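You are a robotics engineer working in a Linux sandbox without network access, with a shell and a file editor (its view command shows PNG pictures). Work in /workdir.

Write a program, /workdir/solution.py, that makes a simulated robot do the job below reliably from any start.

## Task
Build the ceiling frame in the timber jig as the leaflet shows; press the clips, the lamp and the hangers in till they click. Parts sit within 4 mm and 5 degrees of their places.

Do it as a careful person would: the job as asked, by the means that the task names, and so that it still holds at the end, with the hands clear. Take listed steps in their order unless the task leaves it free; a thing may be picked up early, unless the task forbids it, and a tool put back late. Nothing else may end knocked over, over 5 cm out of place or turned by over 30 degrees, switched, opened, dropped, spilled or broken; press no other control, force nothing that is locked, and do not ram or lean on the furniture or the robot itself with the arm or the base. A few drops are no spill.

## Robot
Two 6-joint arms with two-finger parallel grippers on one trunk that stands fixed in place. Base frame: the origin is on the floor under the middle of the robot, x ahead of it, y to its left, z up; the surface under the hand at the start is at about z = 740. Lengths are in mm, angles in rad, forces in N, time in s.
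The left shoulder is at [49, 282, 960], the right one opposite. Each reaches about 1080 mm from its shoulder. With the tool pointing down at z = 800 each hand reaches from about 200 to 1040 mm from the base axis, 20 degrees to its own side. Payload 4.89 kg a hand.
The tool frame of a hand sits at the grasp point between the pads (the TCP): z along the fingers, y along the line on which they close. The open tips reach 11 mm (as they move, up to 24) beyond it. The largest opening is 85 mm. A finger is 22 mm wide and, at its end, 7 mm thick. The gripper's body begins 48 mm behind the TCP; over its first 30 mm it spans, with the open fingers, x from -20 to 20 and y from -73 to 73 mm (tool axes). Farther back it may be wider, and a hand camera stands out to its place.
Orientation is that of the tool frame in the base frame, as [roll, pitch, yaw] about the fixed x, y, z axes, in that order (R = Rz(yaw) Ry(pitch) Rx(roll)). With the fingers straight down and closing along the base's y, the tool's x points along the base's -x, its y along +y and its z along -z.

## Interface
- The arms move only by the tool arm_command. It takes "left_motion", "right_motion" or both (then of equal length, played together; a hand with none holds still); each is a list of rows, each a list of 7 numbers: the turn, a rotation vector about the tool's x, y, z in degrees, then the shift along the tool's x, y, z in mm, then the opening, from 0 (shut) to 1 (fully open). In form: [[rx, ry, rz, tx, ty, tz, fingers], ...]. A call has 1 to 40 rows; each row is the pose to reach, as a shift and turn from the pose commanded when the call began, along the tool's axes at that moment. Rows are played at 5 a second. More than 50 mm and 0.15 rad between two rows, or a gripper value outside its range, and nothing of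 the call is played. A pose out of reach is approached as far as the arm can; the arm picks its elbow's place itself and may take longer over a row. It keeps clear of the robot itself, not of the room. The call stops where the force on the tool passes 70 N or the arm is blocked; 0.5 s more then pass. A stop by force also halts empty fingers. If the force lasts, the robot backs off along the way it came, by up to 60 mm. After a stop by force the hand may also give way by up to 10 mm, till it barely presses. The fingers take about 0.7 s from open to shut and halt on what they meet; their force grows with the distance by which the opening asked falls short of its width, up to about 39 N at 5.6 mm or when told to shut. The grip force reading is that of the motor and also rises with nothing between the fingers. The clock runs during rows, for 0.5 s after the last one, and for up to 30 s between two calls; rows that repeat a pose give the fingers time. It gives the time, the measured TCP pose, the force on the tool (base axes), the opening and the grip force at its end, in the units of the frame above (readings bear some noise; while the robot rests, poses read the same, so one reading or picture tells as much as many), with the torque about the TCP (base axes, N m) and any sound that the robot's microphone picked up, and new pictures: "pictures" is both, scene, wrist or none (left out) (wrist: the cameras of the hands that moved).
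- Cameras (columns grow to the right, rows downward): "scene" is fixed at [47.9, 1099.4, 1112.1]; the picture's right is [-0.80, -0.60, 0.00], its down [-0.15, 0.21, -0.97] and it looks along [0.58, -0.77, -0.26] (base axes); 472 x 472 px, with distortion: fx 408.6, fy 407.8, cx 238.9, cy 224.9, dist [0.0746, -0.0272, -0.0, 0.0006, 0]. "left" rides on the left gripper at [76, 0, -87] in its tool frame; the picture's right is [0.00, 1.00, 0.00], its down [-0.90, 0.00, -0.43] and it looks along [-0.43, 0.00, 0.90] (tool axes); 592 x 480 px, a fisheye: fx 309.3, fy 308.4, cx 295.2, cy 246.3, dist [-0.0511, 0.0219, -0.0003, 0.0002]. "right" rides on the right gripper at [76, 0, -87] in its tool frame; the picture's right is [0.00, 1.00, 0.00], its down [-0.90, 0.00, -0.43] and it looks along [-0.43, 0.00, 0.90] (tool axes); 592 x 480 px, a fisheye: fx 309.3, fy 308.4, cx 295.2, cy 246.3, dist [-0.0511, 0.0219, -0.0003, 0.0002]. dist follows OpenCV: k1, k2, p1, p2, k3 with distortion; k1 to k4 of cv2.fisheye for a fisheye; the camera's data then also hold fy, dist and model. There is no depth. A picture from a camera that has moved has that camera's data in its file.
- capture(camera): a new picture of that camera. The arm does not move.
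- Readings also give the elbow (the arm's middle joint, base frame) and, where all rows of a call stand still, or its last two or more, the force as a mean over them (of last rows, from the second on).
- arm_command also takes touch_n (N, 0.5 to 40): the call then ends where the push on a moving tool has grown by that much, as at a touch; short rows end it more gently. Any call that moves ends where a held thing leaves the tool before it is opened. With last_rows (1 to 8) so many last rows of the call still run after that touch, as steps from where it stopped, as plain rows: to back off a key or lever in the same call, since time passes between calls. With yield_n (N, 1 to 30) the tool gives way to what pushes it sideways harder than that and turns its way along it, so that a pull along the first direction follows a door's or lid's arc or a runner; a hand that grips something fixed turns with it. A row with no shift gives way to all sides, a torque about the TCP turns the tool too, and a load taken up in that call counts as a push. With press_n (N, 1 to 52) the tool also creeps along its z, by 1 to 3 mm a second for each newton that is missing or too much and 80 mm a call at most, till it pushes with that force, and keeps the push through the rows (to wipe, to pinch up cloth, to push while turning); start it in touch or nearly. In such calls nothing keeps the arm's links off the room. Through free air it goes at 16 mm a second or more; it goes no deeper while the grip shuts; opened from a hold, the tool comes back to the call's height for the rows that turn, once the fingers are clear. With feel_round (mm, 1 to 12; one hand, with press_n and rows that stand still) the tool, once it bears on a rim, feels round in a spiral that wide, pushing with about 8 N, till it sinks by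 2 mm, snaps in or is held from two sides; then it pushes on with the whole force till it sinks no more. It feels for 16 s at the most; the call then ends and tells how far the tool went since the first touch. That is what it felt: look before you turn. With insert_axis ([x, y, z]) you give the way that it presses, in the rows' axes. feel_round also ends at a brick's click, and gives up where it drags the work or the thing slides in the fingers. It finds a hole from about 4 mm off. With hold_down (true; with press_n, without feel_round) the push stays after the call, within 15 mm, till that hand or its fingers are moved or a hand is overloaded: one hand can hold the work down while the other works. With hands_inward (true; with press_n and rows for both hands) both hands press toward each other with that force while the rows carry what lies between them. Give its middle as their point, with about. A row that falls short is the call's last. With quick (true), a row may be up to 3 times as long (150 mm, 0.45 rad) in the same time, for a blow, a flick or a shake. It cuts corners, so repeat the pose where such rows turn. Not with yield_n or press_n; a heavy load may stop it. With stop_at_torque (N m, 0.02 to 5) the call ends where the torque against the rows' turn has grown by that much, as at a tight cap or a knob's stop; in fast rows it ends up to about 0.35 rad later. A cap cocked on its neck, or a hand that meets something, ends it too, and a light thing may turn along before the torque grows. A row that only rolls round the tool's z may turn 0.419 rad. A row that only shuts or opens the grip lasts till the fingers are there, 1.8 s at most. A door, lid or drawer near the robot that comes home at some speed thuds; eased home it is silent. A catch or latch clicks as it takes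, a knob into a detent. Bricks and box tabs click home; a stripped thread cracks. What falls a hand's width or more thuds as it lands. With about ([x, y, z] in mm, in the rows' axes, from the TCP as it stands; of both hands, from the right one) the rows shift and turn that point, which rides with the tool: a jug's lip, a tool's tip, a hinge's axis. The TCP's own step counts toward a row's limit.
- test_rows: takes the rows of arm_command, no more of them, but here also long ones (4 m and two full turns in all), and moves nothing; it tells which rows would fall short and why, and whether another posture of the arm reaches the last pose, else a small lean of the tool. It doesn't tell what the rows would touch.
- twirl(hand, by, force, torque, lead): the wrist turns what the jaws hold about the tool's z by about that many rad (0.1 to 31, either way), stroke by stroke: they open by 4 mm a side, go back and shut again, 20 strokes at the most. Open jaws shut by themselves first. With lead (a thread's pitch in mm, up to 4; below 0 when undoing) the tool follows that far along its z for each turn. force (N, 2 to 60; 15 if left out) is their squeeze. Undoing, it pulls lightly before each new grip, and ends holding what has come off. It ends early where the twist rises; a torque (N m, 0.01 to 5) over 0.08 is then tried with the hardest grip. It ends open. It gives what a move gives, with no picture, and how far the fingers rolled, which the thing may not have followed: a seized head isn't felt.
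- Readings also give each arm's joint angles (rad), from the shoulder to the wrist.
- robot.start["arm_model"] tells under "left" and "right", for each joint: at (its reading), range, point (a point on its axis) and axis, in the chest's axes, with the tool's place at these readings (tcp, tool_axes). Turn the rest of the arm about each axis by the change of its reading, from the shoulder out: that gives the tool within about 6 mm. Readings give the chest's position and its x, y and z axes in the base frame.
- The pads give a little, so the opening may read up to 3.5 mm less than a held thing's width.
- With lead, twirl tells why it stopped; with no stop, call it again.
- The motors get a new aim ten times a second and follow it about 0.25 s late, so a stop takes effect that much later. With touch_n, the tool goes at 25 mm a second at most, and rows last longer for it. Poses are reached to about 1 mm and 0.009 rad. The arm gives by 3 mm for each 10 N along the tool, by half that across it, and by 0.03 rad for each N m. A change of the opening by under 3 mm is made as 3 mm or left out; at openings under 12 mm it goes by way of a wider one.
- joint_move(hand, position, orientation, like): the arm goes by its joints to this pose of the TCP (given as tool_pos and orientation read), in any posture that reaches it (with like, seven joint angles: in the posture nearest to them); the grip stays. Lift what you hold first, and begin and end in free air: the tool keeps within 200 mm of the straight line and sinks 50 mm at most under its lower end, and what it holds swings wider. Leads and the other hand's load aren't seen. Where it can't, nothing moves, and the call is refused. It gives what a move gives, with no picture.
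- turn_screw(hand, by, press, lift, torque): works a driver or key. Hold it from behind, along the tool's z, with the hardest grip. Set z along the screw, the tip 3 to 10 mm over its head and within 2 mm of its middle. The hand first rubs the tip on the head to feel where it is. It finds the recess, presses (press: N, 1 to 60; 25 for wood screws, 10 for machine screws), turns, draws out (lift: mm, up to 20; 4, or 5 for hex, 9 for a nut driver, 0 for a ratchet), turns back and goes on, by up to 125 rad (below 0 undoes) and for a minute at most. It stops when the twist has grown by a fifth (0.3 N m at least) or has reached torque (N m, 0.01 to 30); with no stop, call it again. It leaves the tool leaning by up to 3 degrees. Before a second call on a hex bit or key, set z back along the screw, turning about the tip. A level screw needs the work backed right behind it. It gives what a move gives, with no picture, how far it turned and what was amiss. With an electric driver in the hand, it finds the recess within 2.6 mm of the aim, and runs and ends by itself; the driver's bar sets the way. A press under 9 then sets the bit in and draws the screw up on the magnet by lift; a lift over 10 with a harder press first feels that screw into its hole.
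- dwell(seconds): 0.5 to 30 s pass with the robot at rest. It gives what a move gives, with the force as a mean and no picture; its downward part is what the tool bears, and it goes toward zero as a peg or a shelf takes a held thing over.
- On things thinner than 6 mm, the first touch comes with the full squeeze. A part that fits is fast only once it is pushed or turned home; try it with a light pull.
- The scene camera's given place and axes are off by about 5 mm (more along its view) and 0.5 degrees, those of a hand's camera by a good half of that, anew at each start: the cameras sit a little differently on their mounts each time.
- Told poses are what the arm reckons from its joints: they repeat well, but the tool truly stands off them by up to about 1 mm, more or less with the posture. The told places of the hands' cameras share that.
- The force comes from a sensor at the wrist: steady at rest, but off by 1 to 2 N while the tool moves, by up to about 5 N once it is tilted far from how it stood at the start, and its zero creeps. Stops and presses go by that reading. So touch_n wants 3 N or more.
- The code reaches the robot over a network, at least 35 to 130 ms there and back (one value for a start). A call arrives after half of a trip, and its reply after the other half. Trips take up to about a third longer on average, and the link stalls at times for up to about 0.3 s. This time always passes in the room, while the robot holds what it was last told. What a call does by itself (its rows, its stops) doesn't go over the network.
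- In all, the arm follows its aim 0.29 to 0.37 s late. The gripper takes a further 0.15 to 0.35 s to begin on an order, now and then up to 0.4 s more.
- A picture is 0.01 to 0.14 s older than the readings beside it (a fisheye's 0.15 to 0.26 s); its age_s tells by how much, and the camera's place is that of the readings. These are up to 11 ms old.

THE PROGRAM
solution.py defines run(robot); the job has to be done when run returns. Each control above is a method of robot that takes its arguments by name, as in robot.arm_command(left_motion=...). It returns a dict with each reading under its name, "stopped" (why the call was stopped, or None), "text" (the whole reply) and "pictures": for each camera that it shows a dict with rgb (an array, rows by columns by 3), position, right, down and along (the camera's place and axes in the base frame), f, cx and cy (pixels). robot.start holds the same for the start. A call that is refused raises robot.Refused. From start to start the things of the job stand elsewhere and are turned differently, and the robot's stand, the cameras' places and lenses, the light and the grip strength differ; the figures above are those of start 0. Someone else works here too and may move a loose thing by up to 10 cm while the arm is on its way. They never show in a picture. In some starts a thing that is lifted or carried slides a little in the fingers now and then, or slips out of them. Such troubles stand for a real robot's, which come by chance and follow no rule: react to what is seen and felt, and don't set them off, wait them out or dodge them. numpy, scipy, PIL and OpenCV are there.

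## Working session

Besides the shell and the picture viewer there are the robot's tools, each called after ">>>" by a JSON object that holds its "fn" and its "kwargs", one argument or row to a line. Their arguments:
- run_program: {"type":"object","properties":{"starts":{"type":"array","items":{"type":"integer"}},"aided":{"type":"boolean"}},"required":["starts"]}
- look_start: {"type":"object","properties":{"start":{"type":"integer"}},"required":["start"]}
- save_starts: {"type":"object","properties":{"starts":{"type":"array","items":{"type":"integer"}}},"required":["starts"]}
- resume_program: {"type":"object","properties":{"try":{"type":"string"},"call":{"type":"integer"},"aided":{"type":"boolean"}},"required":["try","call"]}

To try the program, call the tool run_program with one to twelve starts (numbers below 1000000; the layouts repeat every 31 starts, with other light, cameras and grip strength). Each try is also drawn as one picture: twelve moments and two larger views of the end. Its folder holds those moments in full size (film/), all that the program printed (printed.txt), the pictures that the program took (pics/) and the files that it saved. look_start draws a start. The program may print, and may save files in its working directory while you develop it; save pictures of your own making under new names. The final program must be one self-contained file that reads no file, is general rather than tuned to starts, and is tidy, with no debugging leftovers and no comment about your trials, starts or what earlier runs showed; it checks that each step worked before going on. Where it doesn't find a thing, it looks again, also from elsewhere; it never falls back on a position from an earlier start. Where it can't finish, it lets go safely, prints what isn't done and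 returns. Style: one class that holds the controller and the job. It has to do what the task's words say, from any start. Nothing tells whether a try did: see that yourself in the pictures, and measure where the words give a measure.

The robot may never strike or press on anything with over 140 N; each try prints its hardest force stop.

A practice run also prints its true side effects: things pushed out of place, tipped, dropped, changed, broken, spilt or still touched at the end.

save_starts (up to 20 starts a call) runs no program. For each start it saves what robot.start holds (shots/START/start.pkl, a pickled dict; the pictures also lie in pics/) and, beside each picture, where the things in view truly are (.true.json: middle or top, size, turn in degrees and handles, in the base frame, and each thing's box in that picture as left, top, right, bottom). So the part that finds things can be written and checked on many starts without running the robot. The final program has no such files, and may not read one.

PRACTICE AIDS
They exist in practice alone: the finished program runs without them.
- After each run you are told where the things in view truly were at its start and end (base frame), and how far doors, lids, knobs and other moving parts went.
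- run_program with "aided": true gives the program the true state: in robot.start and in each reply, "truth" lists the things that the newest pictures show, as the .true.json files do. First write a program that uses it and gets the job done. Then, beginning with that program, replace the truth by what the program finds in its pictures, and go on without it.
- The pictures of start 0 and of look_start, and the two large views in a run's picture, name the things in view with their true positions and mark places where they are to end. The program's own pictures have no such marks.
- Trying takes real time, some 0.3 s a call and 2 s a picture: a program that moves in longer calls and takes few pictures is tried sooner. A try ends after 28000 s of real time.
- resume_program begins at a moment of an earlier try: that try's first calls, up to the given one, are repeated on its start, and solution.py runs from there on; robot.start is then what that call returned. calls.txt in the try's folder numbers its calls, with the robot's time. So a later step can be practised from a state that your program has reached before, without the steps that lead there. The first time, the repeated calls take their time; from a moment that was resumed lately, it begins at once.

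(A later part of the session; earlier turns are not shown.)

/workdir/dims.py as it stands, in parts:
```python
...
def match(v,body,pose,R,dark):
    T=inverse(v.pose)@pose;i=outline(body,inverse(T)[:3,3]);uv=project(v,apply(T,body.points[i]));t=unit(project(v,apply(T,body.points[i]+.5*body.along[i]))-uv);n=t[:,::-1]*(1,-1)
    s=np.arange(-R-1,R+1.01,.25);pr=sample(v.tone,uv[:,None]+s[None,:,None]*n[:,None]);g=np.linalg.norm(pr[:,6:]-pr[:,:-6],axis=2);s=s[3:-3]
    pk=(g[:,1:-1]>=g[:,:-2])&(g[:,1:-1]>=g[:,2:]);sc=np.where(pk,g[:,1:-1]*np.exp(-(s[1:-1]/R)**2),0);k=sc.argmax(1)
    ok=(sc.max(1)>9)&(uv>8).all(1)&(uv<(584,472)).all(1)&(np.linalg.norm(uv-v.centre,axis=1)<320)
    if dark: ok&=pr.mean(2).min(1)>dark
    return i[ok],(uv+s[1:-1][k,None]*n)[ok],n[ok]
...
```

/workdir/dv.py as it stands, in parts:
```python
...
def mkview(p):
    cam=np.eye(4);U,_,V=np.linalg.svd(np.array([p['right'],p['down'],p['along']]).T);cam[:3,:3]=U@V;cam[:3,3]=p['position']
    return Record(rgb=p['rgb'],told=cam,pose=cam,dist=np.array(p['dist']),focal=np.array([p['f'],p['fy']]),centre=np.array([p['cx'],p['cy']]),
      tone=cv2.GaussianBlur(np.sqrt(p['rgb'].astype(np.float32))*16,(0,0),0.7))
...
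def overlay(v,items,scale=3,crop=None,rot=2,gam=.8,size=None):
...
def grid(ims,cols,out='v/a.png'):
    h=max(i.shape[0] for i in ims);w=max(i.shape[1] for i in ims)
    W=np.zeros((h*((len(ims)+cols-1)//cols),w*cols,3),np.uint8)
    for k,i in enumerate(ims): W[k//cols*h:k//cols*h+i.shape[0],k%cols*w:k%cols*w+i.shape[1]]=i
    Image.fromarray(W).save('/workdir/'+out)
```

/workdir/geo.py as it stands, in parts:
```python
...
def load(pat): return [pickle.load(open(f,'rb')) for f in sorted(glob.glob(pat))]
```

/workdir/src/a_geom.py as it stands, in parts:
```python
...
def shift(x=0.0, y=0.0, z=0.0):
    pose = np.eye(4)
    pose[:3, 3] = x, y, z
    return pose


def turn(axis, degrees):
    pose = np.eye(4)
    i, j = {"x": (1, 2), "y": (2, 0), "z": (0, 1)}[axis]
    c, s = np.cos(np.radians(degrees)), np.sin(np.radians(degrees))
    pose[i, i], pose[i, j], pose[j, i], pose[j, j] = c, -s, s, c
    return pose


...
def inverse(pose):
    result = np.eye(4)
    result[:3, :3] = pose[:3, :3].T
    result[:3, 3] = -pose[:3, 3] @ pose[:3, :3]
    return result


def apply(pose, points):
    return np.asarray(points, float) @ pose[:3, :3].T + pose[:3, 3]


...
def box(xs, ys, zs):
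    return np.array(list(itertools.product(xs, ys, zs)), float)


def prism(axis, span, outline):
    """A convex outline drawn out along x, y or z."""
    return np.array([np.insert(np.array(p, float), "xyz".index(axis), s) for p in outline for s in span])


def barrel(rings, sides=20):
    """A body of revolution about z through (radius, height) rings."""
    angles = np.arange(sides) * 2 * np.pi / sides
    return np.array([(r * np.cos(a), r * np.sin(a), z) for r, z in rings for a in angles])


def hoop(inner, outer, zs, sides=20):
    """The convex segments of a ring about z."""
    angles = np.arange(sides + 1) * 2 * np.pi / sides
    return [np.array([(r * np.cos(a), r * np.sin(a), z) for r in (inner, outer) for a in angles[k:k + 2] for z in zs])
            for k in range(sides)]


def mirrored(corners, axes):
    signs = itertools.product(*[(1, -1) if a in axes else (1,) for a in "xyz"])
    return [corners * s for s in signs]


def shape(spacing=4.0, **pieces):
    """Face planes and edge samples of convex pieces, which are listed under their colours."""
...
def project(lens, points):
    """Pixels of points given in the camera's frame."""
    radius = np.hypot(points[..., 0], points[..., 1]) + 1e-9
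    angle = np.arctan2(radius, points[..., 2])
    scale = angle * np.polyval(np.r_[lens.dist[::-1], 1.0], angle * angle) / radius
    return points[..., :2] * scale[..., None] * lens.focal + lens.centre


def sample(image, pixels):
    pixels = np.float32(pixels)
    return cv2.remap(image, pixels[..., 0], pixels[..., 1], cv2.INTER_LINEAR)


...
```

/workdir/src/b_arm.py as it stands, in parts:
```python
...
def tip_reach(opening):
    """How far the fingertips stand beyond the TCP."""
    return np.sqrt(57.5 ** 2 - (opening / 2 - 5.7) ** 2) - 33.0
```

View /workdir/v/a.png

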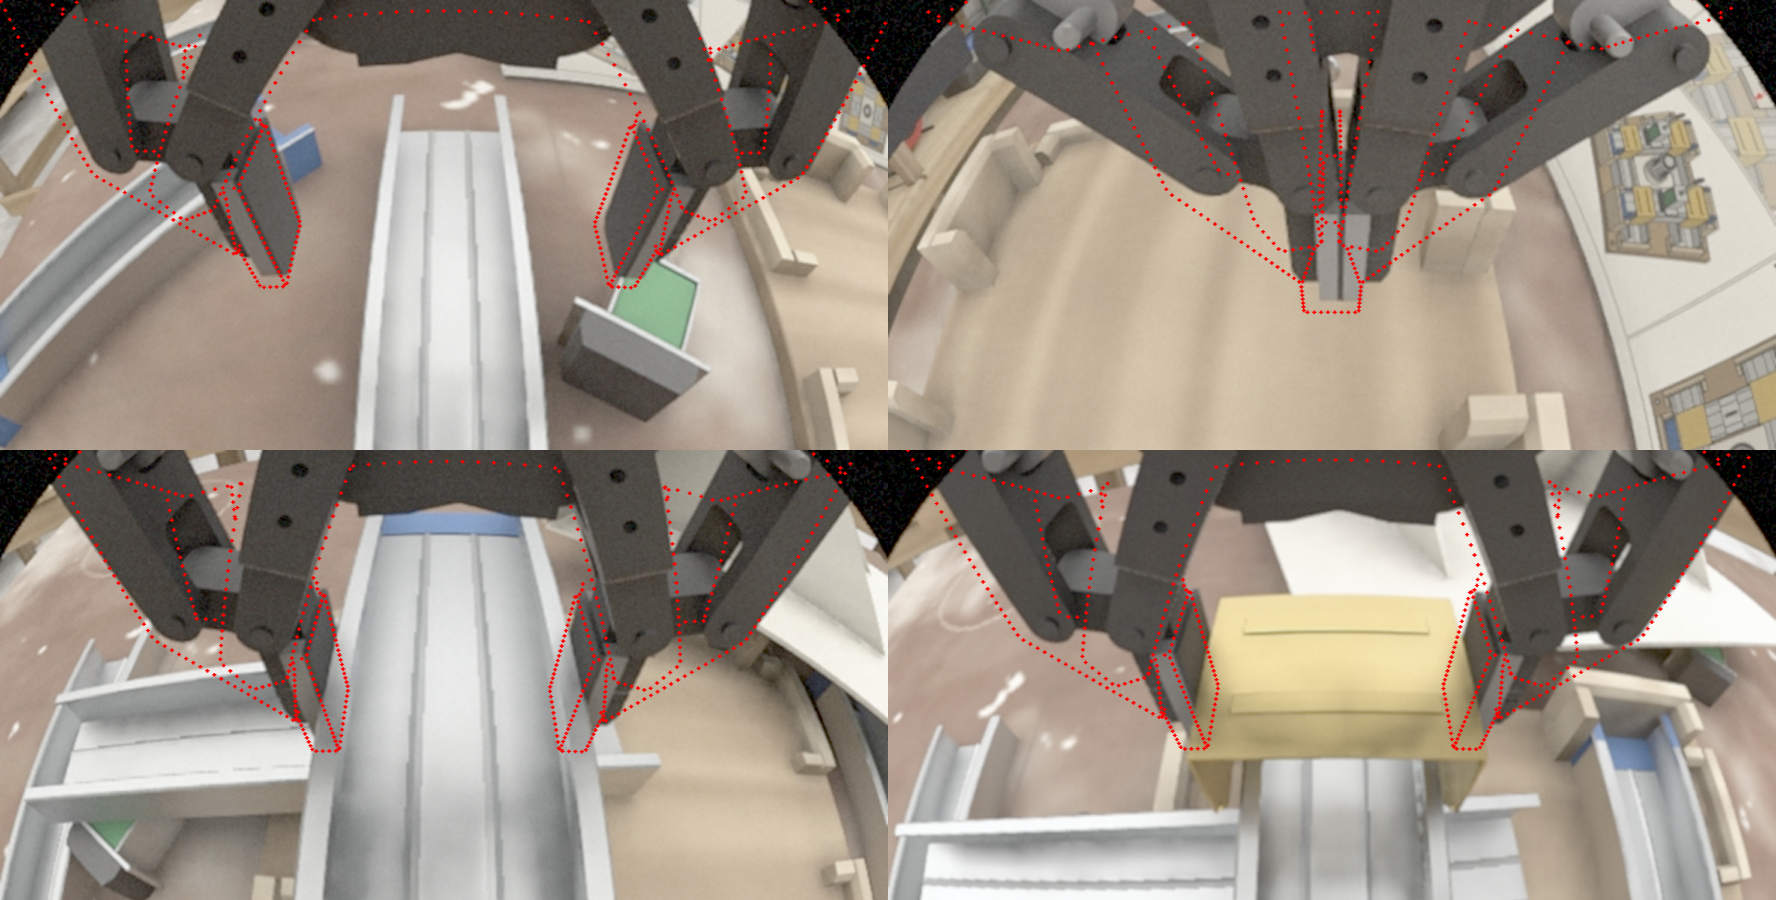

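```bash
cd /workdir; cat > t7.py <<'E'
from dv import *
import re,ast
def truths():
    out={}
    for l in open('/workdir/summ.txt'):
        if l.startswith('=='): s=int(l.split()[1]);out[s]=[]
        else:
            m=re.match(r'\s+(.*?) (\[.*?\]) (\[.*?\]) (\S+) (\S+)',l);out[s].append((m[1],np.array(ast.literal_eval(m[2])),float(m[4]),float(m[5])))
    return out
TR=truths()
SV=[0,2,5,8,12,16,17,19,23,24,26,27]
def survey(s):
    V=[]
    for d in pickle.load(open(f'/workdir/runs/007_start{s}/survey.pkl','rb')):
        v=mkview(d['pic']);v.hand=d['hand'];v.tool=d['tool'];V.append(v)
    return V
if __name__=='__main__':
  for s in SV[:6]:
    print('==',s)
    for v in survey(s)[2:8]:
        def col(P):
            c=apply(inverse(v.pose),P);uv=project(v,c);ok=(uv[:,1]<280)&(uv[:,1]>5)&(np.abs(uv[:,0]-296)<230)
            return np.median(sample(v.rgb,uv[ok][None])[0],axis=0) if ok.sum()>3 else np.full(3,np.nan)
        g=np.array([(x,y,740) for x in range(520,1000,10) for y in range(-450,650,10)])
        o={}
        for n,c,yaw,t in TR[s]:
            T=shift(c[0],c[1],740)@turn('z',yaw)
            for k,P in {'cross clip':[('Y',box((-20,0,20),(-20,0,20),(40,)))],'lamp bracket':[('W',box((-35,35),(-40,0,40),(11,)))],'blue-ended channel':[('B',box((-110,110),(-10,0,10),(1,))),('S',box((-50,0,50),(-5,0,5),(1,)))],'long channel':[('S',box((-50,0,50),(-5,0,5),(1,)))]}.get(n,[]): o.setdefault(k,[]).append(apply(T,P))
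        print(v.hand[0],'T',col(g),*[f'{k} {col(np.vstack(P))}' for k,P in sorted(o.items()) if not np.isnan(col(np.vstack(P))[0])])
E
python t7.py
```

```text
== 0
l T [131. 113.  96.] B [ 69.  98. 148.] S [188. 190. 187.]
r T [124.  99.  83.] B [ 69.  100.5 154.5] S [152. 154. 153.] W [253.5 251.5 244. ] Y [193.  162.5  85. ]
l T [111.  92.  77.] B [ 68.5  95.  142. ] S [173.5 176.  170.5]
r T [129. 109.  87.] B [ 62.5  90.5 139. ] S [158. 159. 157.] W [230.  229.5 223. ] Y [178.5 150.   79. ]
l T [120. 102.  88.] S [196.  197.5 192.5]
r T [125. 102.  85.] W [245.  242.5 233.5] Y [163. 136.  69.]
== 2
l T [131. 112.  99.] S [162. 173. 175.]
r T [114.  98.  77.] S [133.5 136.5 138. ] Y [157. 133.  68.]
l T [101.  87.  75.] S [127.5 134.5 136.5]
r T [114.  100.5  87. ] S [143. 146. 146.] Y [183.5 157.   84. ]
l T [105.  87.  76.] B [ 65.  95. 147.] S [161. 169. 171.]
r T [136. 114.  94.] B [ 68.   99.5 156.5] S [162. 166. 166.] W [254.  254.5 253. ] Y [182. 154.  82.]
== 5
l T [133. 120. 102.] B [ 68.  96. 150.] S [173.5 179.5 184.5] W [224. 226. 226.]
r T [112.5  93.   79. ] B [ 66.   98.5 151. ] S [151. 154. 153.] W [237.  244.  235.5] Y [197. 171.  90.]
l T [115. 111. 100.] B [ 66.5  94.5 148. ] S [171. 177. 182.]
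r T [137. 119.  92.] B [ 65.   95.  144.5] S [166. 173. 172.] W [190.  189.5 179. ] Y [207. 178.  95.]
l T [109.   93.5  83. ] S [171.5 178.  182.5]
r T [117.  97.  81.] S [174.5 182.  179.5] W [177.5 176.5 166.5] Y [171. 149.  79.]
== 8
l T [113.  95.  85.] B [ 64.5  89.5 134. ] S [171. 170. 167.]
r T [92. 79. 68.] Y [160.  132.   68.5]
l T [100.  85.  75.] S [126.5 125.5 123.5]
r T [99. 84. 72.] Y [189. 158.  85.]
l T [111.  87.  73.] B [ 65.5  90.5 136.5] S [169. 167. 163.]
r T [121. 103.  82.] B [ 60.   83.5 127. ] S [148.5 147.  144. ] W [229.5 226.  215.5] Y [168.5 139.   72. ]
== 12
l T [123. 101.  87.] B [ 69.5  95.  141.5] S [165. 164. 159.]
r T [105.  88.  72.] S [145. 147. 146.] Y [181. 153.  79.]
l T [126. 101.  82.] S [147.5 147.  143. ]
r T [115.  99.  83.] S [154.  156.  152.5] Y [205. 172.  91.]
l T [107.  84.  69.] B [ 67.   91.  135.5] S [172. 170. 164.]
r T [112.  92.  76.] B [ 60.  87. 132.] S [160. 163. 160.] W [234.5 232.  220.5] Y [173.5 148.   74.5]
== 16
l T [125. 107.  94.] B [ 74. 102. 153.] S [189. 191. 184.]
r T [127. 105.  81.] S [156.5 152.  146. ] Y [195.  157.5  78.5]
l T [119. 101.  86.] S [171.  171.5 166. ]
r T [123. 104.  86.] S [181. 176. 168.] Y [217. 177.  92.]
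l T [116.  92.  76.] B [ 73. 100. 148.] S [186. 186. 179.]
r T [134. 107.  82.] B [ 70.5  94.5 140. ] S [183. 178. 170.] W [244.  232.5 217.5] Y [199. 161.  82.]
```

```bash
cd /workdir; cat > t8.py <<'E'
from t7 import *
def leaflet(a=96,top=39,h=265,w=210): return shape(8,paper=[prism('x',(-w,w),[(-a,0),(top,h),(a,0)])])
ims=[]
for s,ks in ((5,(6,7,8)),(0,(6,7,9))):
    V=survey(s);n,c,yaw,t=[x for x in TR[s] if x[0]=='leaflet'][0]
    for k in ks: ims.append(overlay(V[k],[(leaflet(),shift(c[0],c[1],740)@turn('z',yaw))],1))
grid(ims,3)
E
python t8.py && echo ok
```

```text
Traceback (most recent call last):
  File "/workdir/t8.py", line 5, in <module>
    V=survey(s);n,c,yaw,t=[x for x in TR[s] if x[0]=='leaflet'][0]
                          ~~~~~~~~~~~~~~~~~~~~~~~~~~~~~~~~~~~~~^^^
IndexError: list index out of range
```

View /workdir/v/a.png

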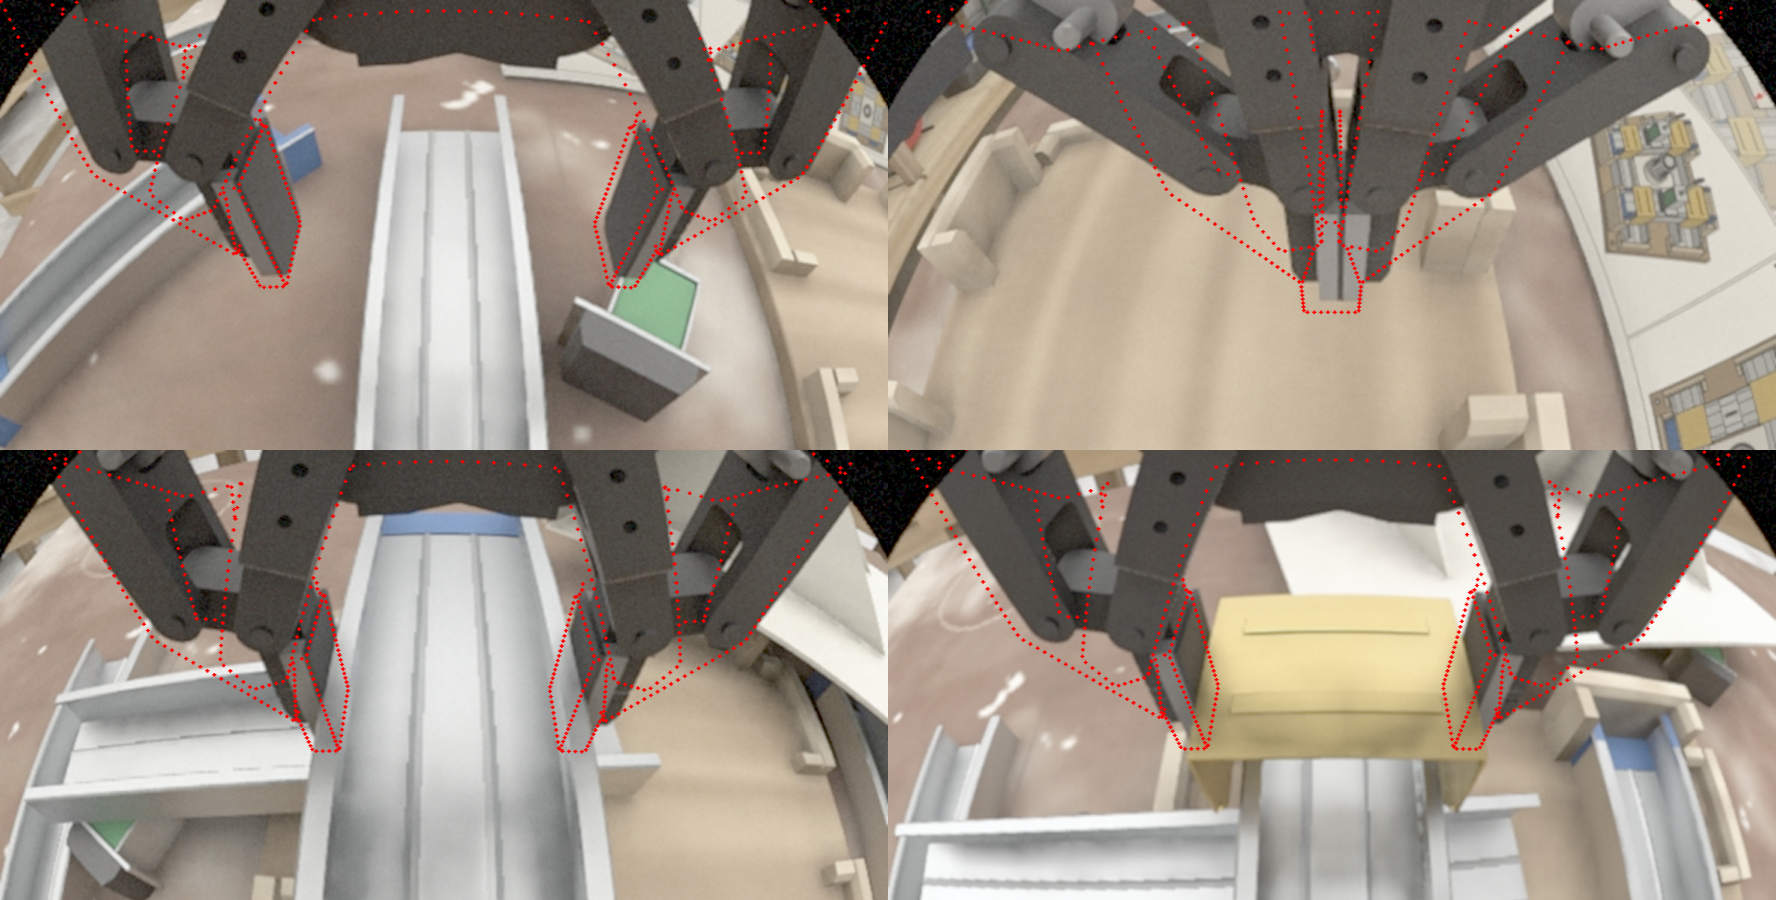

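```bash
cd /workdir; cat >> t7.py <<'E'
LEAF={0:(873,173,-89),2:(1107,102,-93),5:(964,208,-88),12:(1076,33,-94),16:(1068,147,-86),17:(969,175,-97),23:(1098,82,-81),24:(1101,172,-78),26:(1053,221,-88),27:(1081,134,-101)}
E
sed -i "s/n,c,yaw,t=.*/c=LEAF[s];yaw=c[2]/" t8.py; python t8.py && echo ok; grep -c leaflet summ.txt; awk '/==/{if(n)printf "%s:%d ",s,n; s=$2;n=0;next} !/leaflet/{n++} END{print s":"n}' summ.txt
```

```text
ok
2
0:12 1:12 2:12 3:12 4:12 5:12 6:12 7:12 8:12 9:12 10:12 11:12 12:12 13:12 14:12 15:12 16:12 17:12 18:12 19:12 20:12 21:12 22:12 23:12 24:12 25:12 26:12 27:12 28:12 29:12 30:12
```

View /workdir/v/a.png

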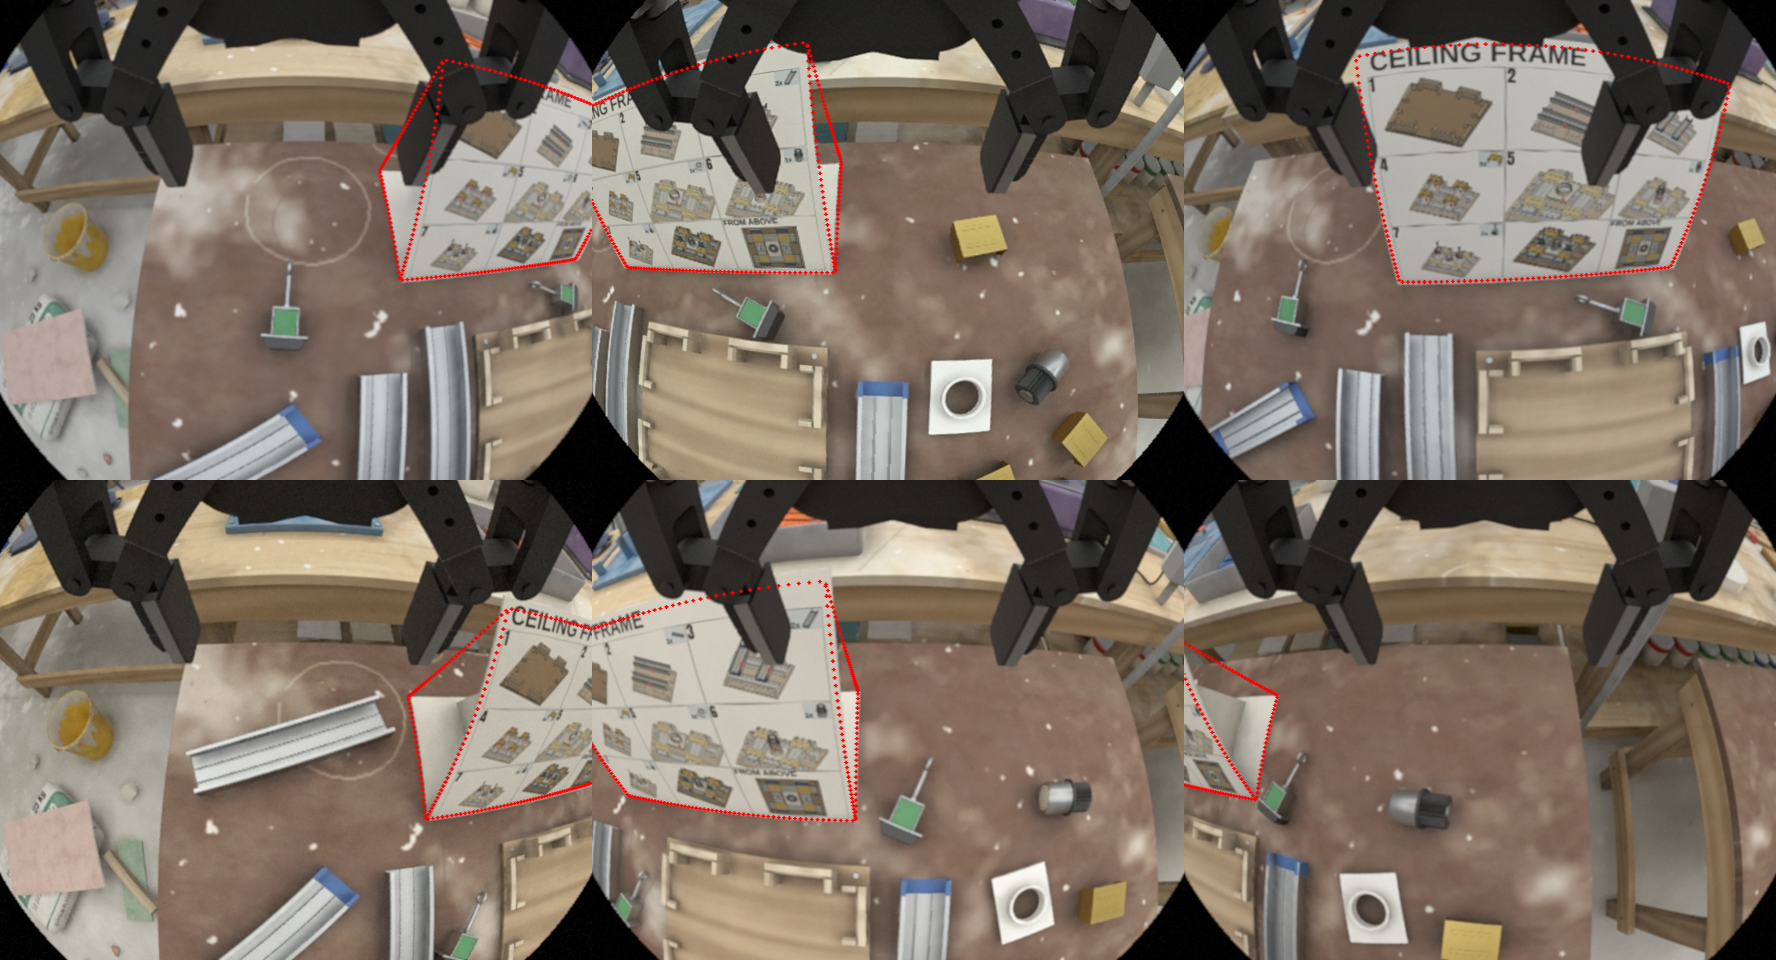

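```bash
cd /workdir; cat > src/c_parts.py <<'E'


# ---------------------------------------------------------------- the things of the job

TABLE = 740.0


def gripper_pieces(opening):
    half, tip = opening / 2, tip_reach(opening)
    finger = [box((-11, 11), (half, half + 7.5), (tip - 37.5, tip)),
              prism("x", (-13.5, 13.5), [(half + 7, tip - 12), (half + 11, tip - 14), (half + 31, tip - 49),
                                         (half + 28, tip - 57), (half + 2, tip - 50), (half + 2, tip - 38)]),
              prism("x", (-19.5, 19.5), [(half + 1, tip - 42), (half + 9, tip - 38), (half + 14, tip - 46),
                                         (20, -83), (6, -77)]),
              prism("x", (-19.5, 19.5), [(half + 32, tip - 51), (half + 17, tip - 51), (25, -95), (71, -95)])]
    return [piece for part in finger for piece in mirrored(part, "y")] + [box((-20, 20), (-30, 30), (-130, -52))]


def jig_shape():
    wood = [box((-136.2, 136.2), (-156.2, 156.2), (0, 12.3))]
    for across, along, middle, end, top in (("x", "y", 70, 141, 26), ("y", "x", 75, 121, 52.6)):
        def wall(face, back):
            return [(face, 12.3), (face, top - 6), (face + np.sign(back - face) * 3, top), (back, top), (back, 12.3)]
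        wood += mirrored(prism(across, (middle - 41, middle + 41), wall(end, end + 12)), "xy")
        for side in (1, -1):
            wood += mirrored(prism(along, (end - 17, end), wall(middle + side * 31, middle + side * 41)), "xy")
    return shape(5, wood=wood)


def channel_pieces(xs):
    return ([box(xs, (-30, 30), (0, 0.8))] + mirrored(box(xs, (29.2, 30), (0.8, 26.2)), "y")
            + mirrored(box(xs, (24.2, 30), (26.2, 27)), "y"))


def clip_shape():
    leg = prism("x", (31.9, 32.7), [(side * y, z) for side in (1, -1) for y, z in ((23, 11.2), (23, 5.5), (18.3, 0))])
    return shape(3, yellow=[box((-32.7, 32.7), (-26.8, 26.8), (38.9, 39.7))] + mirrored(leg, "x")
                 + mirrored(box((31.9, 32.7), (-26.8, 26.8), (11.2, 38.9)), "x"))


def bracket_shape():
    return shape(3, white=[box((-40, 40), (-50, 50), (10, 11.5))] + hoop(23.4, 27.6, (11.5, 26), 24)
                 + mirrored(box((-36, 36), (47.5, 49.5), (0, 10)), "y"))


def lamp_shape():
    return shape(3, steel=[barrel([(19.4, 0), (22.8, 3.5), (22.8, 35.5)], 24)],
                 black=[barrel([(26.5, 35.5), (26.5, 39.5)], 24), barrel([(21.8, 39.5), (21.8, 69)], 24)])


def hanger_shape():
    foot = prism("x", (-16, 16), [(side * y, z) for side in (1, -1) for y, z in ((19.2, 0), (23.3, 7), (23.3, 14))])
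    eye = apply(shift(z=110.7) @ turn("x", 90), barrel([(9.5, -1.5), (9.5, 1.5)], 8))
    return shape(3, black=[foot], green=[box((-16, 16), (-14.6, 14.6), (16.5, 52.6))],
                 steel=[box((-16, 16), (-28, 28), (14, 16.5)), barrel([(2, 52.6), (2, 101.5)], 8), eye]
                 + mirrored(box((-16, 16), (14.6, 16.2), (16.5, 52.6)), "y"))


def leaflet_shape():
    return shape(12, paper=[prism("x", (-210, 210), [(-96, 0), (-93, 0), (30, 264), (27, 265)]),
                            box((-210, 210), (-93, 96), (0, 2)), prism("x", (-120, 120), [(-93, 2), (96, 2), (29, 260)])])
E
cat > dv2.py <<'E'
import glob,pickle,sys,re,ast,time
for f in sorted(glob.glob('/workdir/src/[a-d]_*.py')): exec(compile(open(f).read(),f,'exec'))
from dv import grid,mkview
from t7 import TR,SV,LEAF,survey
np.set_printoptions(precision=2,suppress=True,linewidth=220)
E
cat > t9.py <<'E'
from dv2 import *
def feat(c): c=np.log(c+4.);return np.array([c[0]-c[2],2*c[1]-c[0]-c[2]])
R=[]
for s in SV:
  V=survey(s)
  for h in HANDS:
    G=[];S=[];Tb=[]
    for v in V[2:]:
        if v.hand!=h: continue
        m=np.zeros(v.rgb.shape[:2],np.uint8)
        for p in gripper_pieces(85)[4:6]+gripper_pieces(85)[-1:]:
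            p=p[p[:,2]>-200];q=(p[:,None]+p[None]).reshape(-1,3)/2;q=apply(inverse(v.pose)@v.tool,q);q=q[q[:,2]>5]
            cv2.fillConvexPoly(m,cv2.convexHull(np.int32(project(v,q))),1)
        m=cv2.erode(m,np.ones((15,15)));px=v.rgb[m>0].astype(float);px=px[(px.mean(1)<60)&(px.mean(1)>8)];G.append(px.mean(0))
        def col(P):
            c=apply(inverse(v.pose),P);uv=project(v,c);ok=(uv[:,1]<280)&(uv[:,1]>5)&(np.abs(uv[:,0]-296)<230)
            return sample(v.rgb,uv[ok][None])[0] if ok.sum() else np.zeros((0,3))
        for n,c,yaw,t in TR[s]:
            if 'channel' in n: S.append(col(apply(shift(c[0],c[1],740)@turn('z',yaw),box(range(-80,81,8),(-5,0,5),(1,)))))
        Tb.append(col(np.array([(x,y,740) for x in range(520,1100,10) for y in range(-450,650,10)])))
    g=np.array([feat(x) for x in G]);st=np.median([feat(x) for x in np.vstack(S)],axis=0);tb=np.array([feat(x) for x in np.vstack(Tb)])
    tb=tb[(tb[:,1]<np.median(tb[:,1]))]
    R.append(np.r_[g.mean(0),st,np.median(tb,axis=0)]);print(s,h[0],np.mean(G,0),g.mean(0),g.std(0),st,np.median(tb,axis=0))
R=np.array(R);print(R.std(0),(R[:,:2]-R[:,2:4]).std(0),(R[:,4:]-R[:,2:4]).std(0),(R[:,:2]-R[:,2:4]).mean(0))
E
python t9.py
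```

```text
0 l [23.88 22.17 19.52] [0.17 0.04] [0.02 0.  ] [0.02 0.03] [ 0.39 -0.04]
0 r [24.54 22.65 20.33] [0.16 0.02] [0.02 0.  ] [0.   0.02] [ 0.41 -0.07]
2 l [23.23 22.97 21.85] [0.05 0.03] [0.02 0.  ] [-0.06  0.04] [ 0.34 -0.05]
2 r [27.11 25.84 24.41] [0.09 0.01] [0.02 0.  ] [-0.02  0.02] [ 0.37 -0.07]
5 l [22.52 21.71 20.68] [0.07 0.01] [0.02 0.  ] [-0.06  0.01] [ 0.31 -0.06]
5 r [23.72 23.23 20.95] [0.11 0.07] [0.02 0.  ] [-0.03  0.05] [ 0.38 -0.04]
8 l [23.48 21.2  18.53] [0.2  0.03] [0.02 0.  ] [0.03 0.01] [ 0.43 -0.06]
8 r [20.97 19.2  16.97] [0.17 0.03] [0.01 0.  ] [0.03 0.02] [ 0.42 -0.06]
12 l [24.66 22.29 19.43] [0.2  0.03] [0.03 0.  ] [0.04 0.02] [ 0.43 -0.06]
12 r [23.69 22.24 19.78] [0.15 0.04] [0.03 0.  ] [0.01 0.03] [ 0.4  -0.05]
16 l [24.88 22.86 19.94] [0.19 0.04] [0.03 0.  ] [0.03 0.03] [ 0.42 -0.05]
16 r [26.38 23.11 19.77] [0.25 0.02] [0.03 0.  ] [0.07 0.01] [ 0.47 -0.07]
17 l [20.22 17.35 14.11] [0.29 0.04] [0.03 0.01] [0.07 0.02] [ 0.46 -0.05]
17 r [26.97 24.25 20.72] [0.23 0.04] [0.02 0.  ] [0.06 0.03] [ 0.47 -0.06]
19 l [25.51 21.86 18.75] [ 0.26 -0.  ] [0.03 0.  ] [ 0.07 -0.01] [ 0.48 -0.09]
19 r [27.65 25.36 22.5 ] [0.18 0.03] [0.01 0.  ] [0.03 0.02] [ 0.43 -0.06]
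23 l [23.55 22.29 20.67] [0.11 0.02] [0.03 0.  ] [-0.02  0.01] [ 0.37 -0.07]
23 r [30.93 28.45 25.52] [0.17 0.02] [0.02 0.  ] [0.05 0.02] [ 0.44 -0.06]
24 l [30.9  25.7  21.84] [ 0.3  -0.02] [0.02 0.  ] [ 0.12 -0.03] [ 0.53 -0.11]
24 r [23.56 21.73 19.02] [0.18 0.04] [0.01 0.  ] [0.03 0.02] [ 0.43 -0.05]
26 l [22.34 18.41 15.03] [0.32 0.  ] [0.03 0.  ] [ 0.11 -0.01] [ 0.51 -0.09]
26 r [23.74 20.91 17.12] [0.27 0.06] [0.03 0.  ] [0.1  0.04] [ 0.51 -0.04]
27 l [20.61 17.76 14.53] [0.28 0.04] [0.04 0.  ] [0.07 0.02] [ 0.48 -0.06]
27 r [25.24 22.54 19.04] [0.24 0.04] [0.03 0.  ] [0.06 0.02] [ 0.46 -0.05]
[0.07 0.02 0.05 0.02 0.05 0.02] [0.03 0.01] [0.01 0.01] [0.16 0.01]
```

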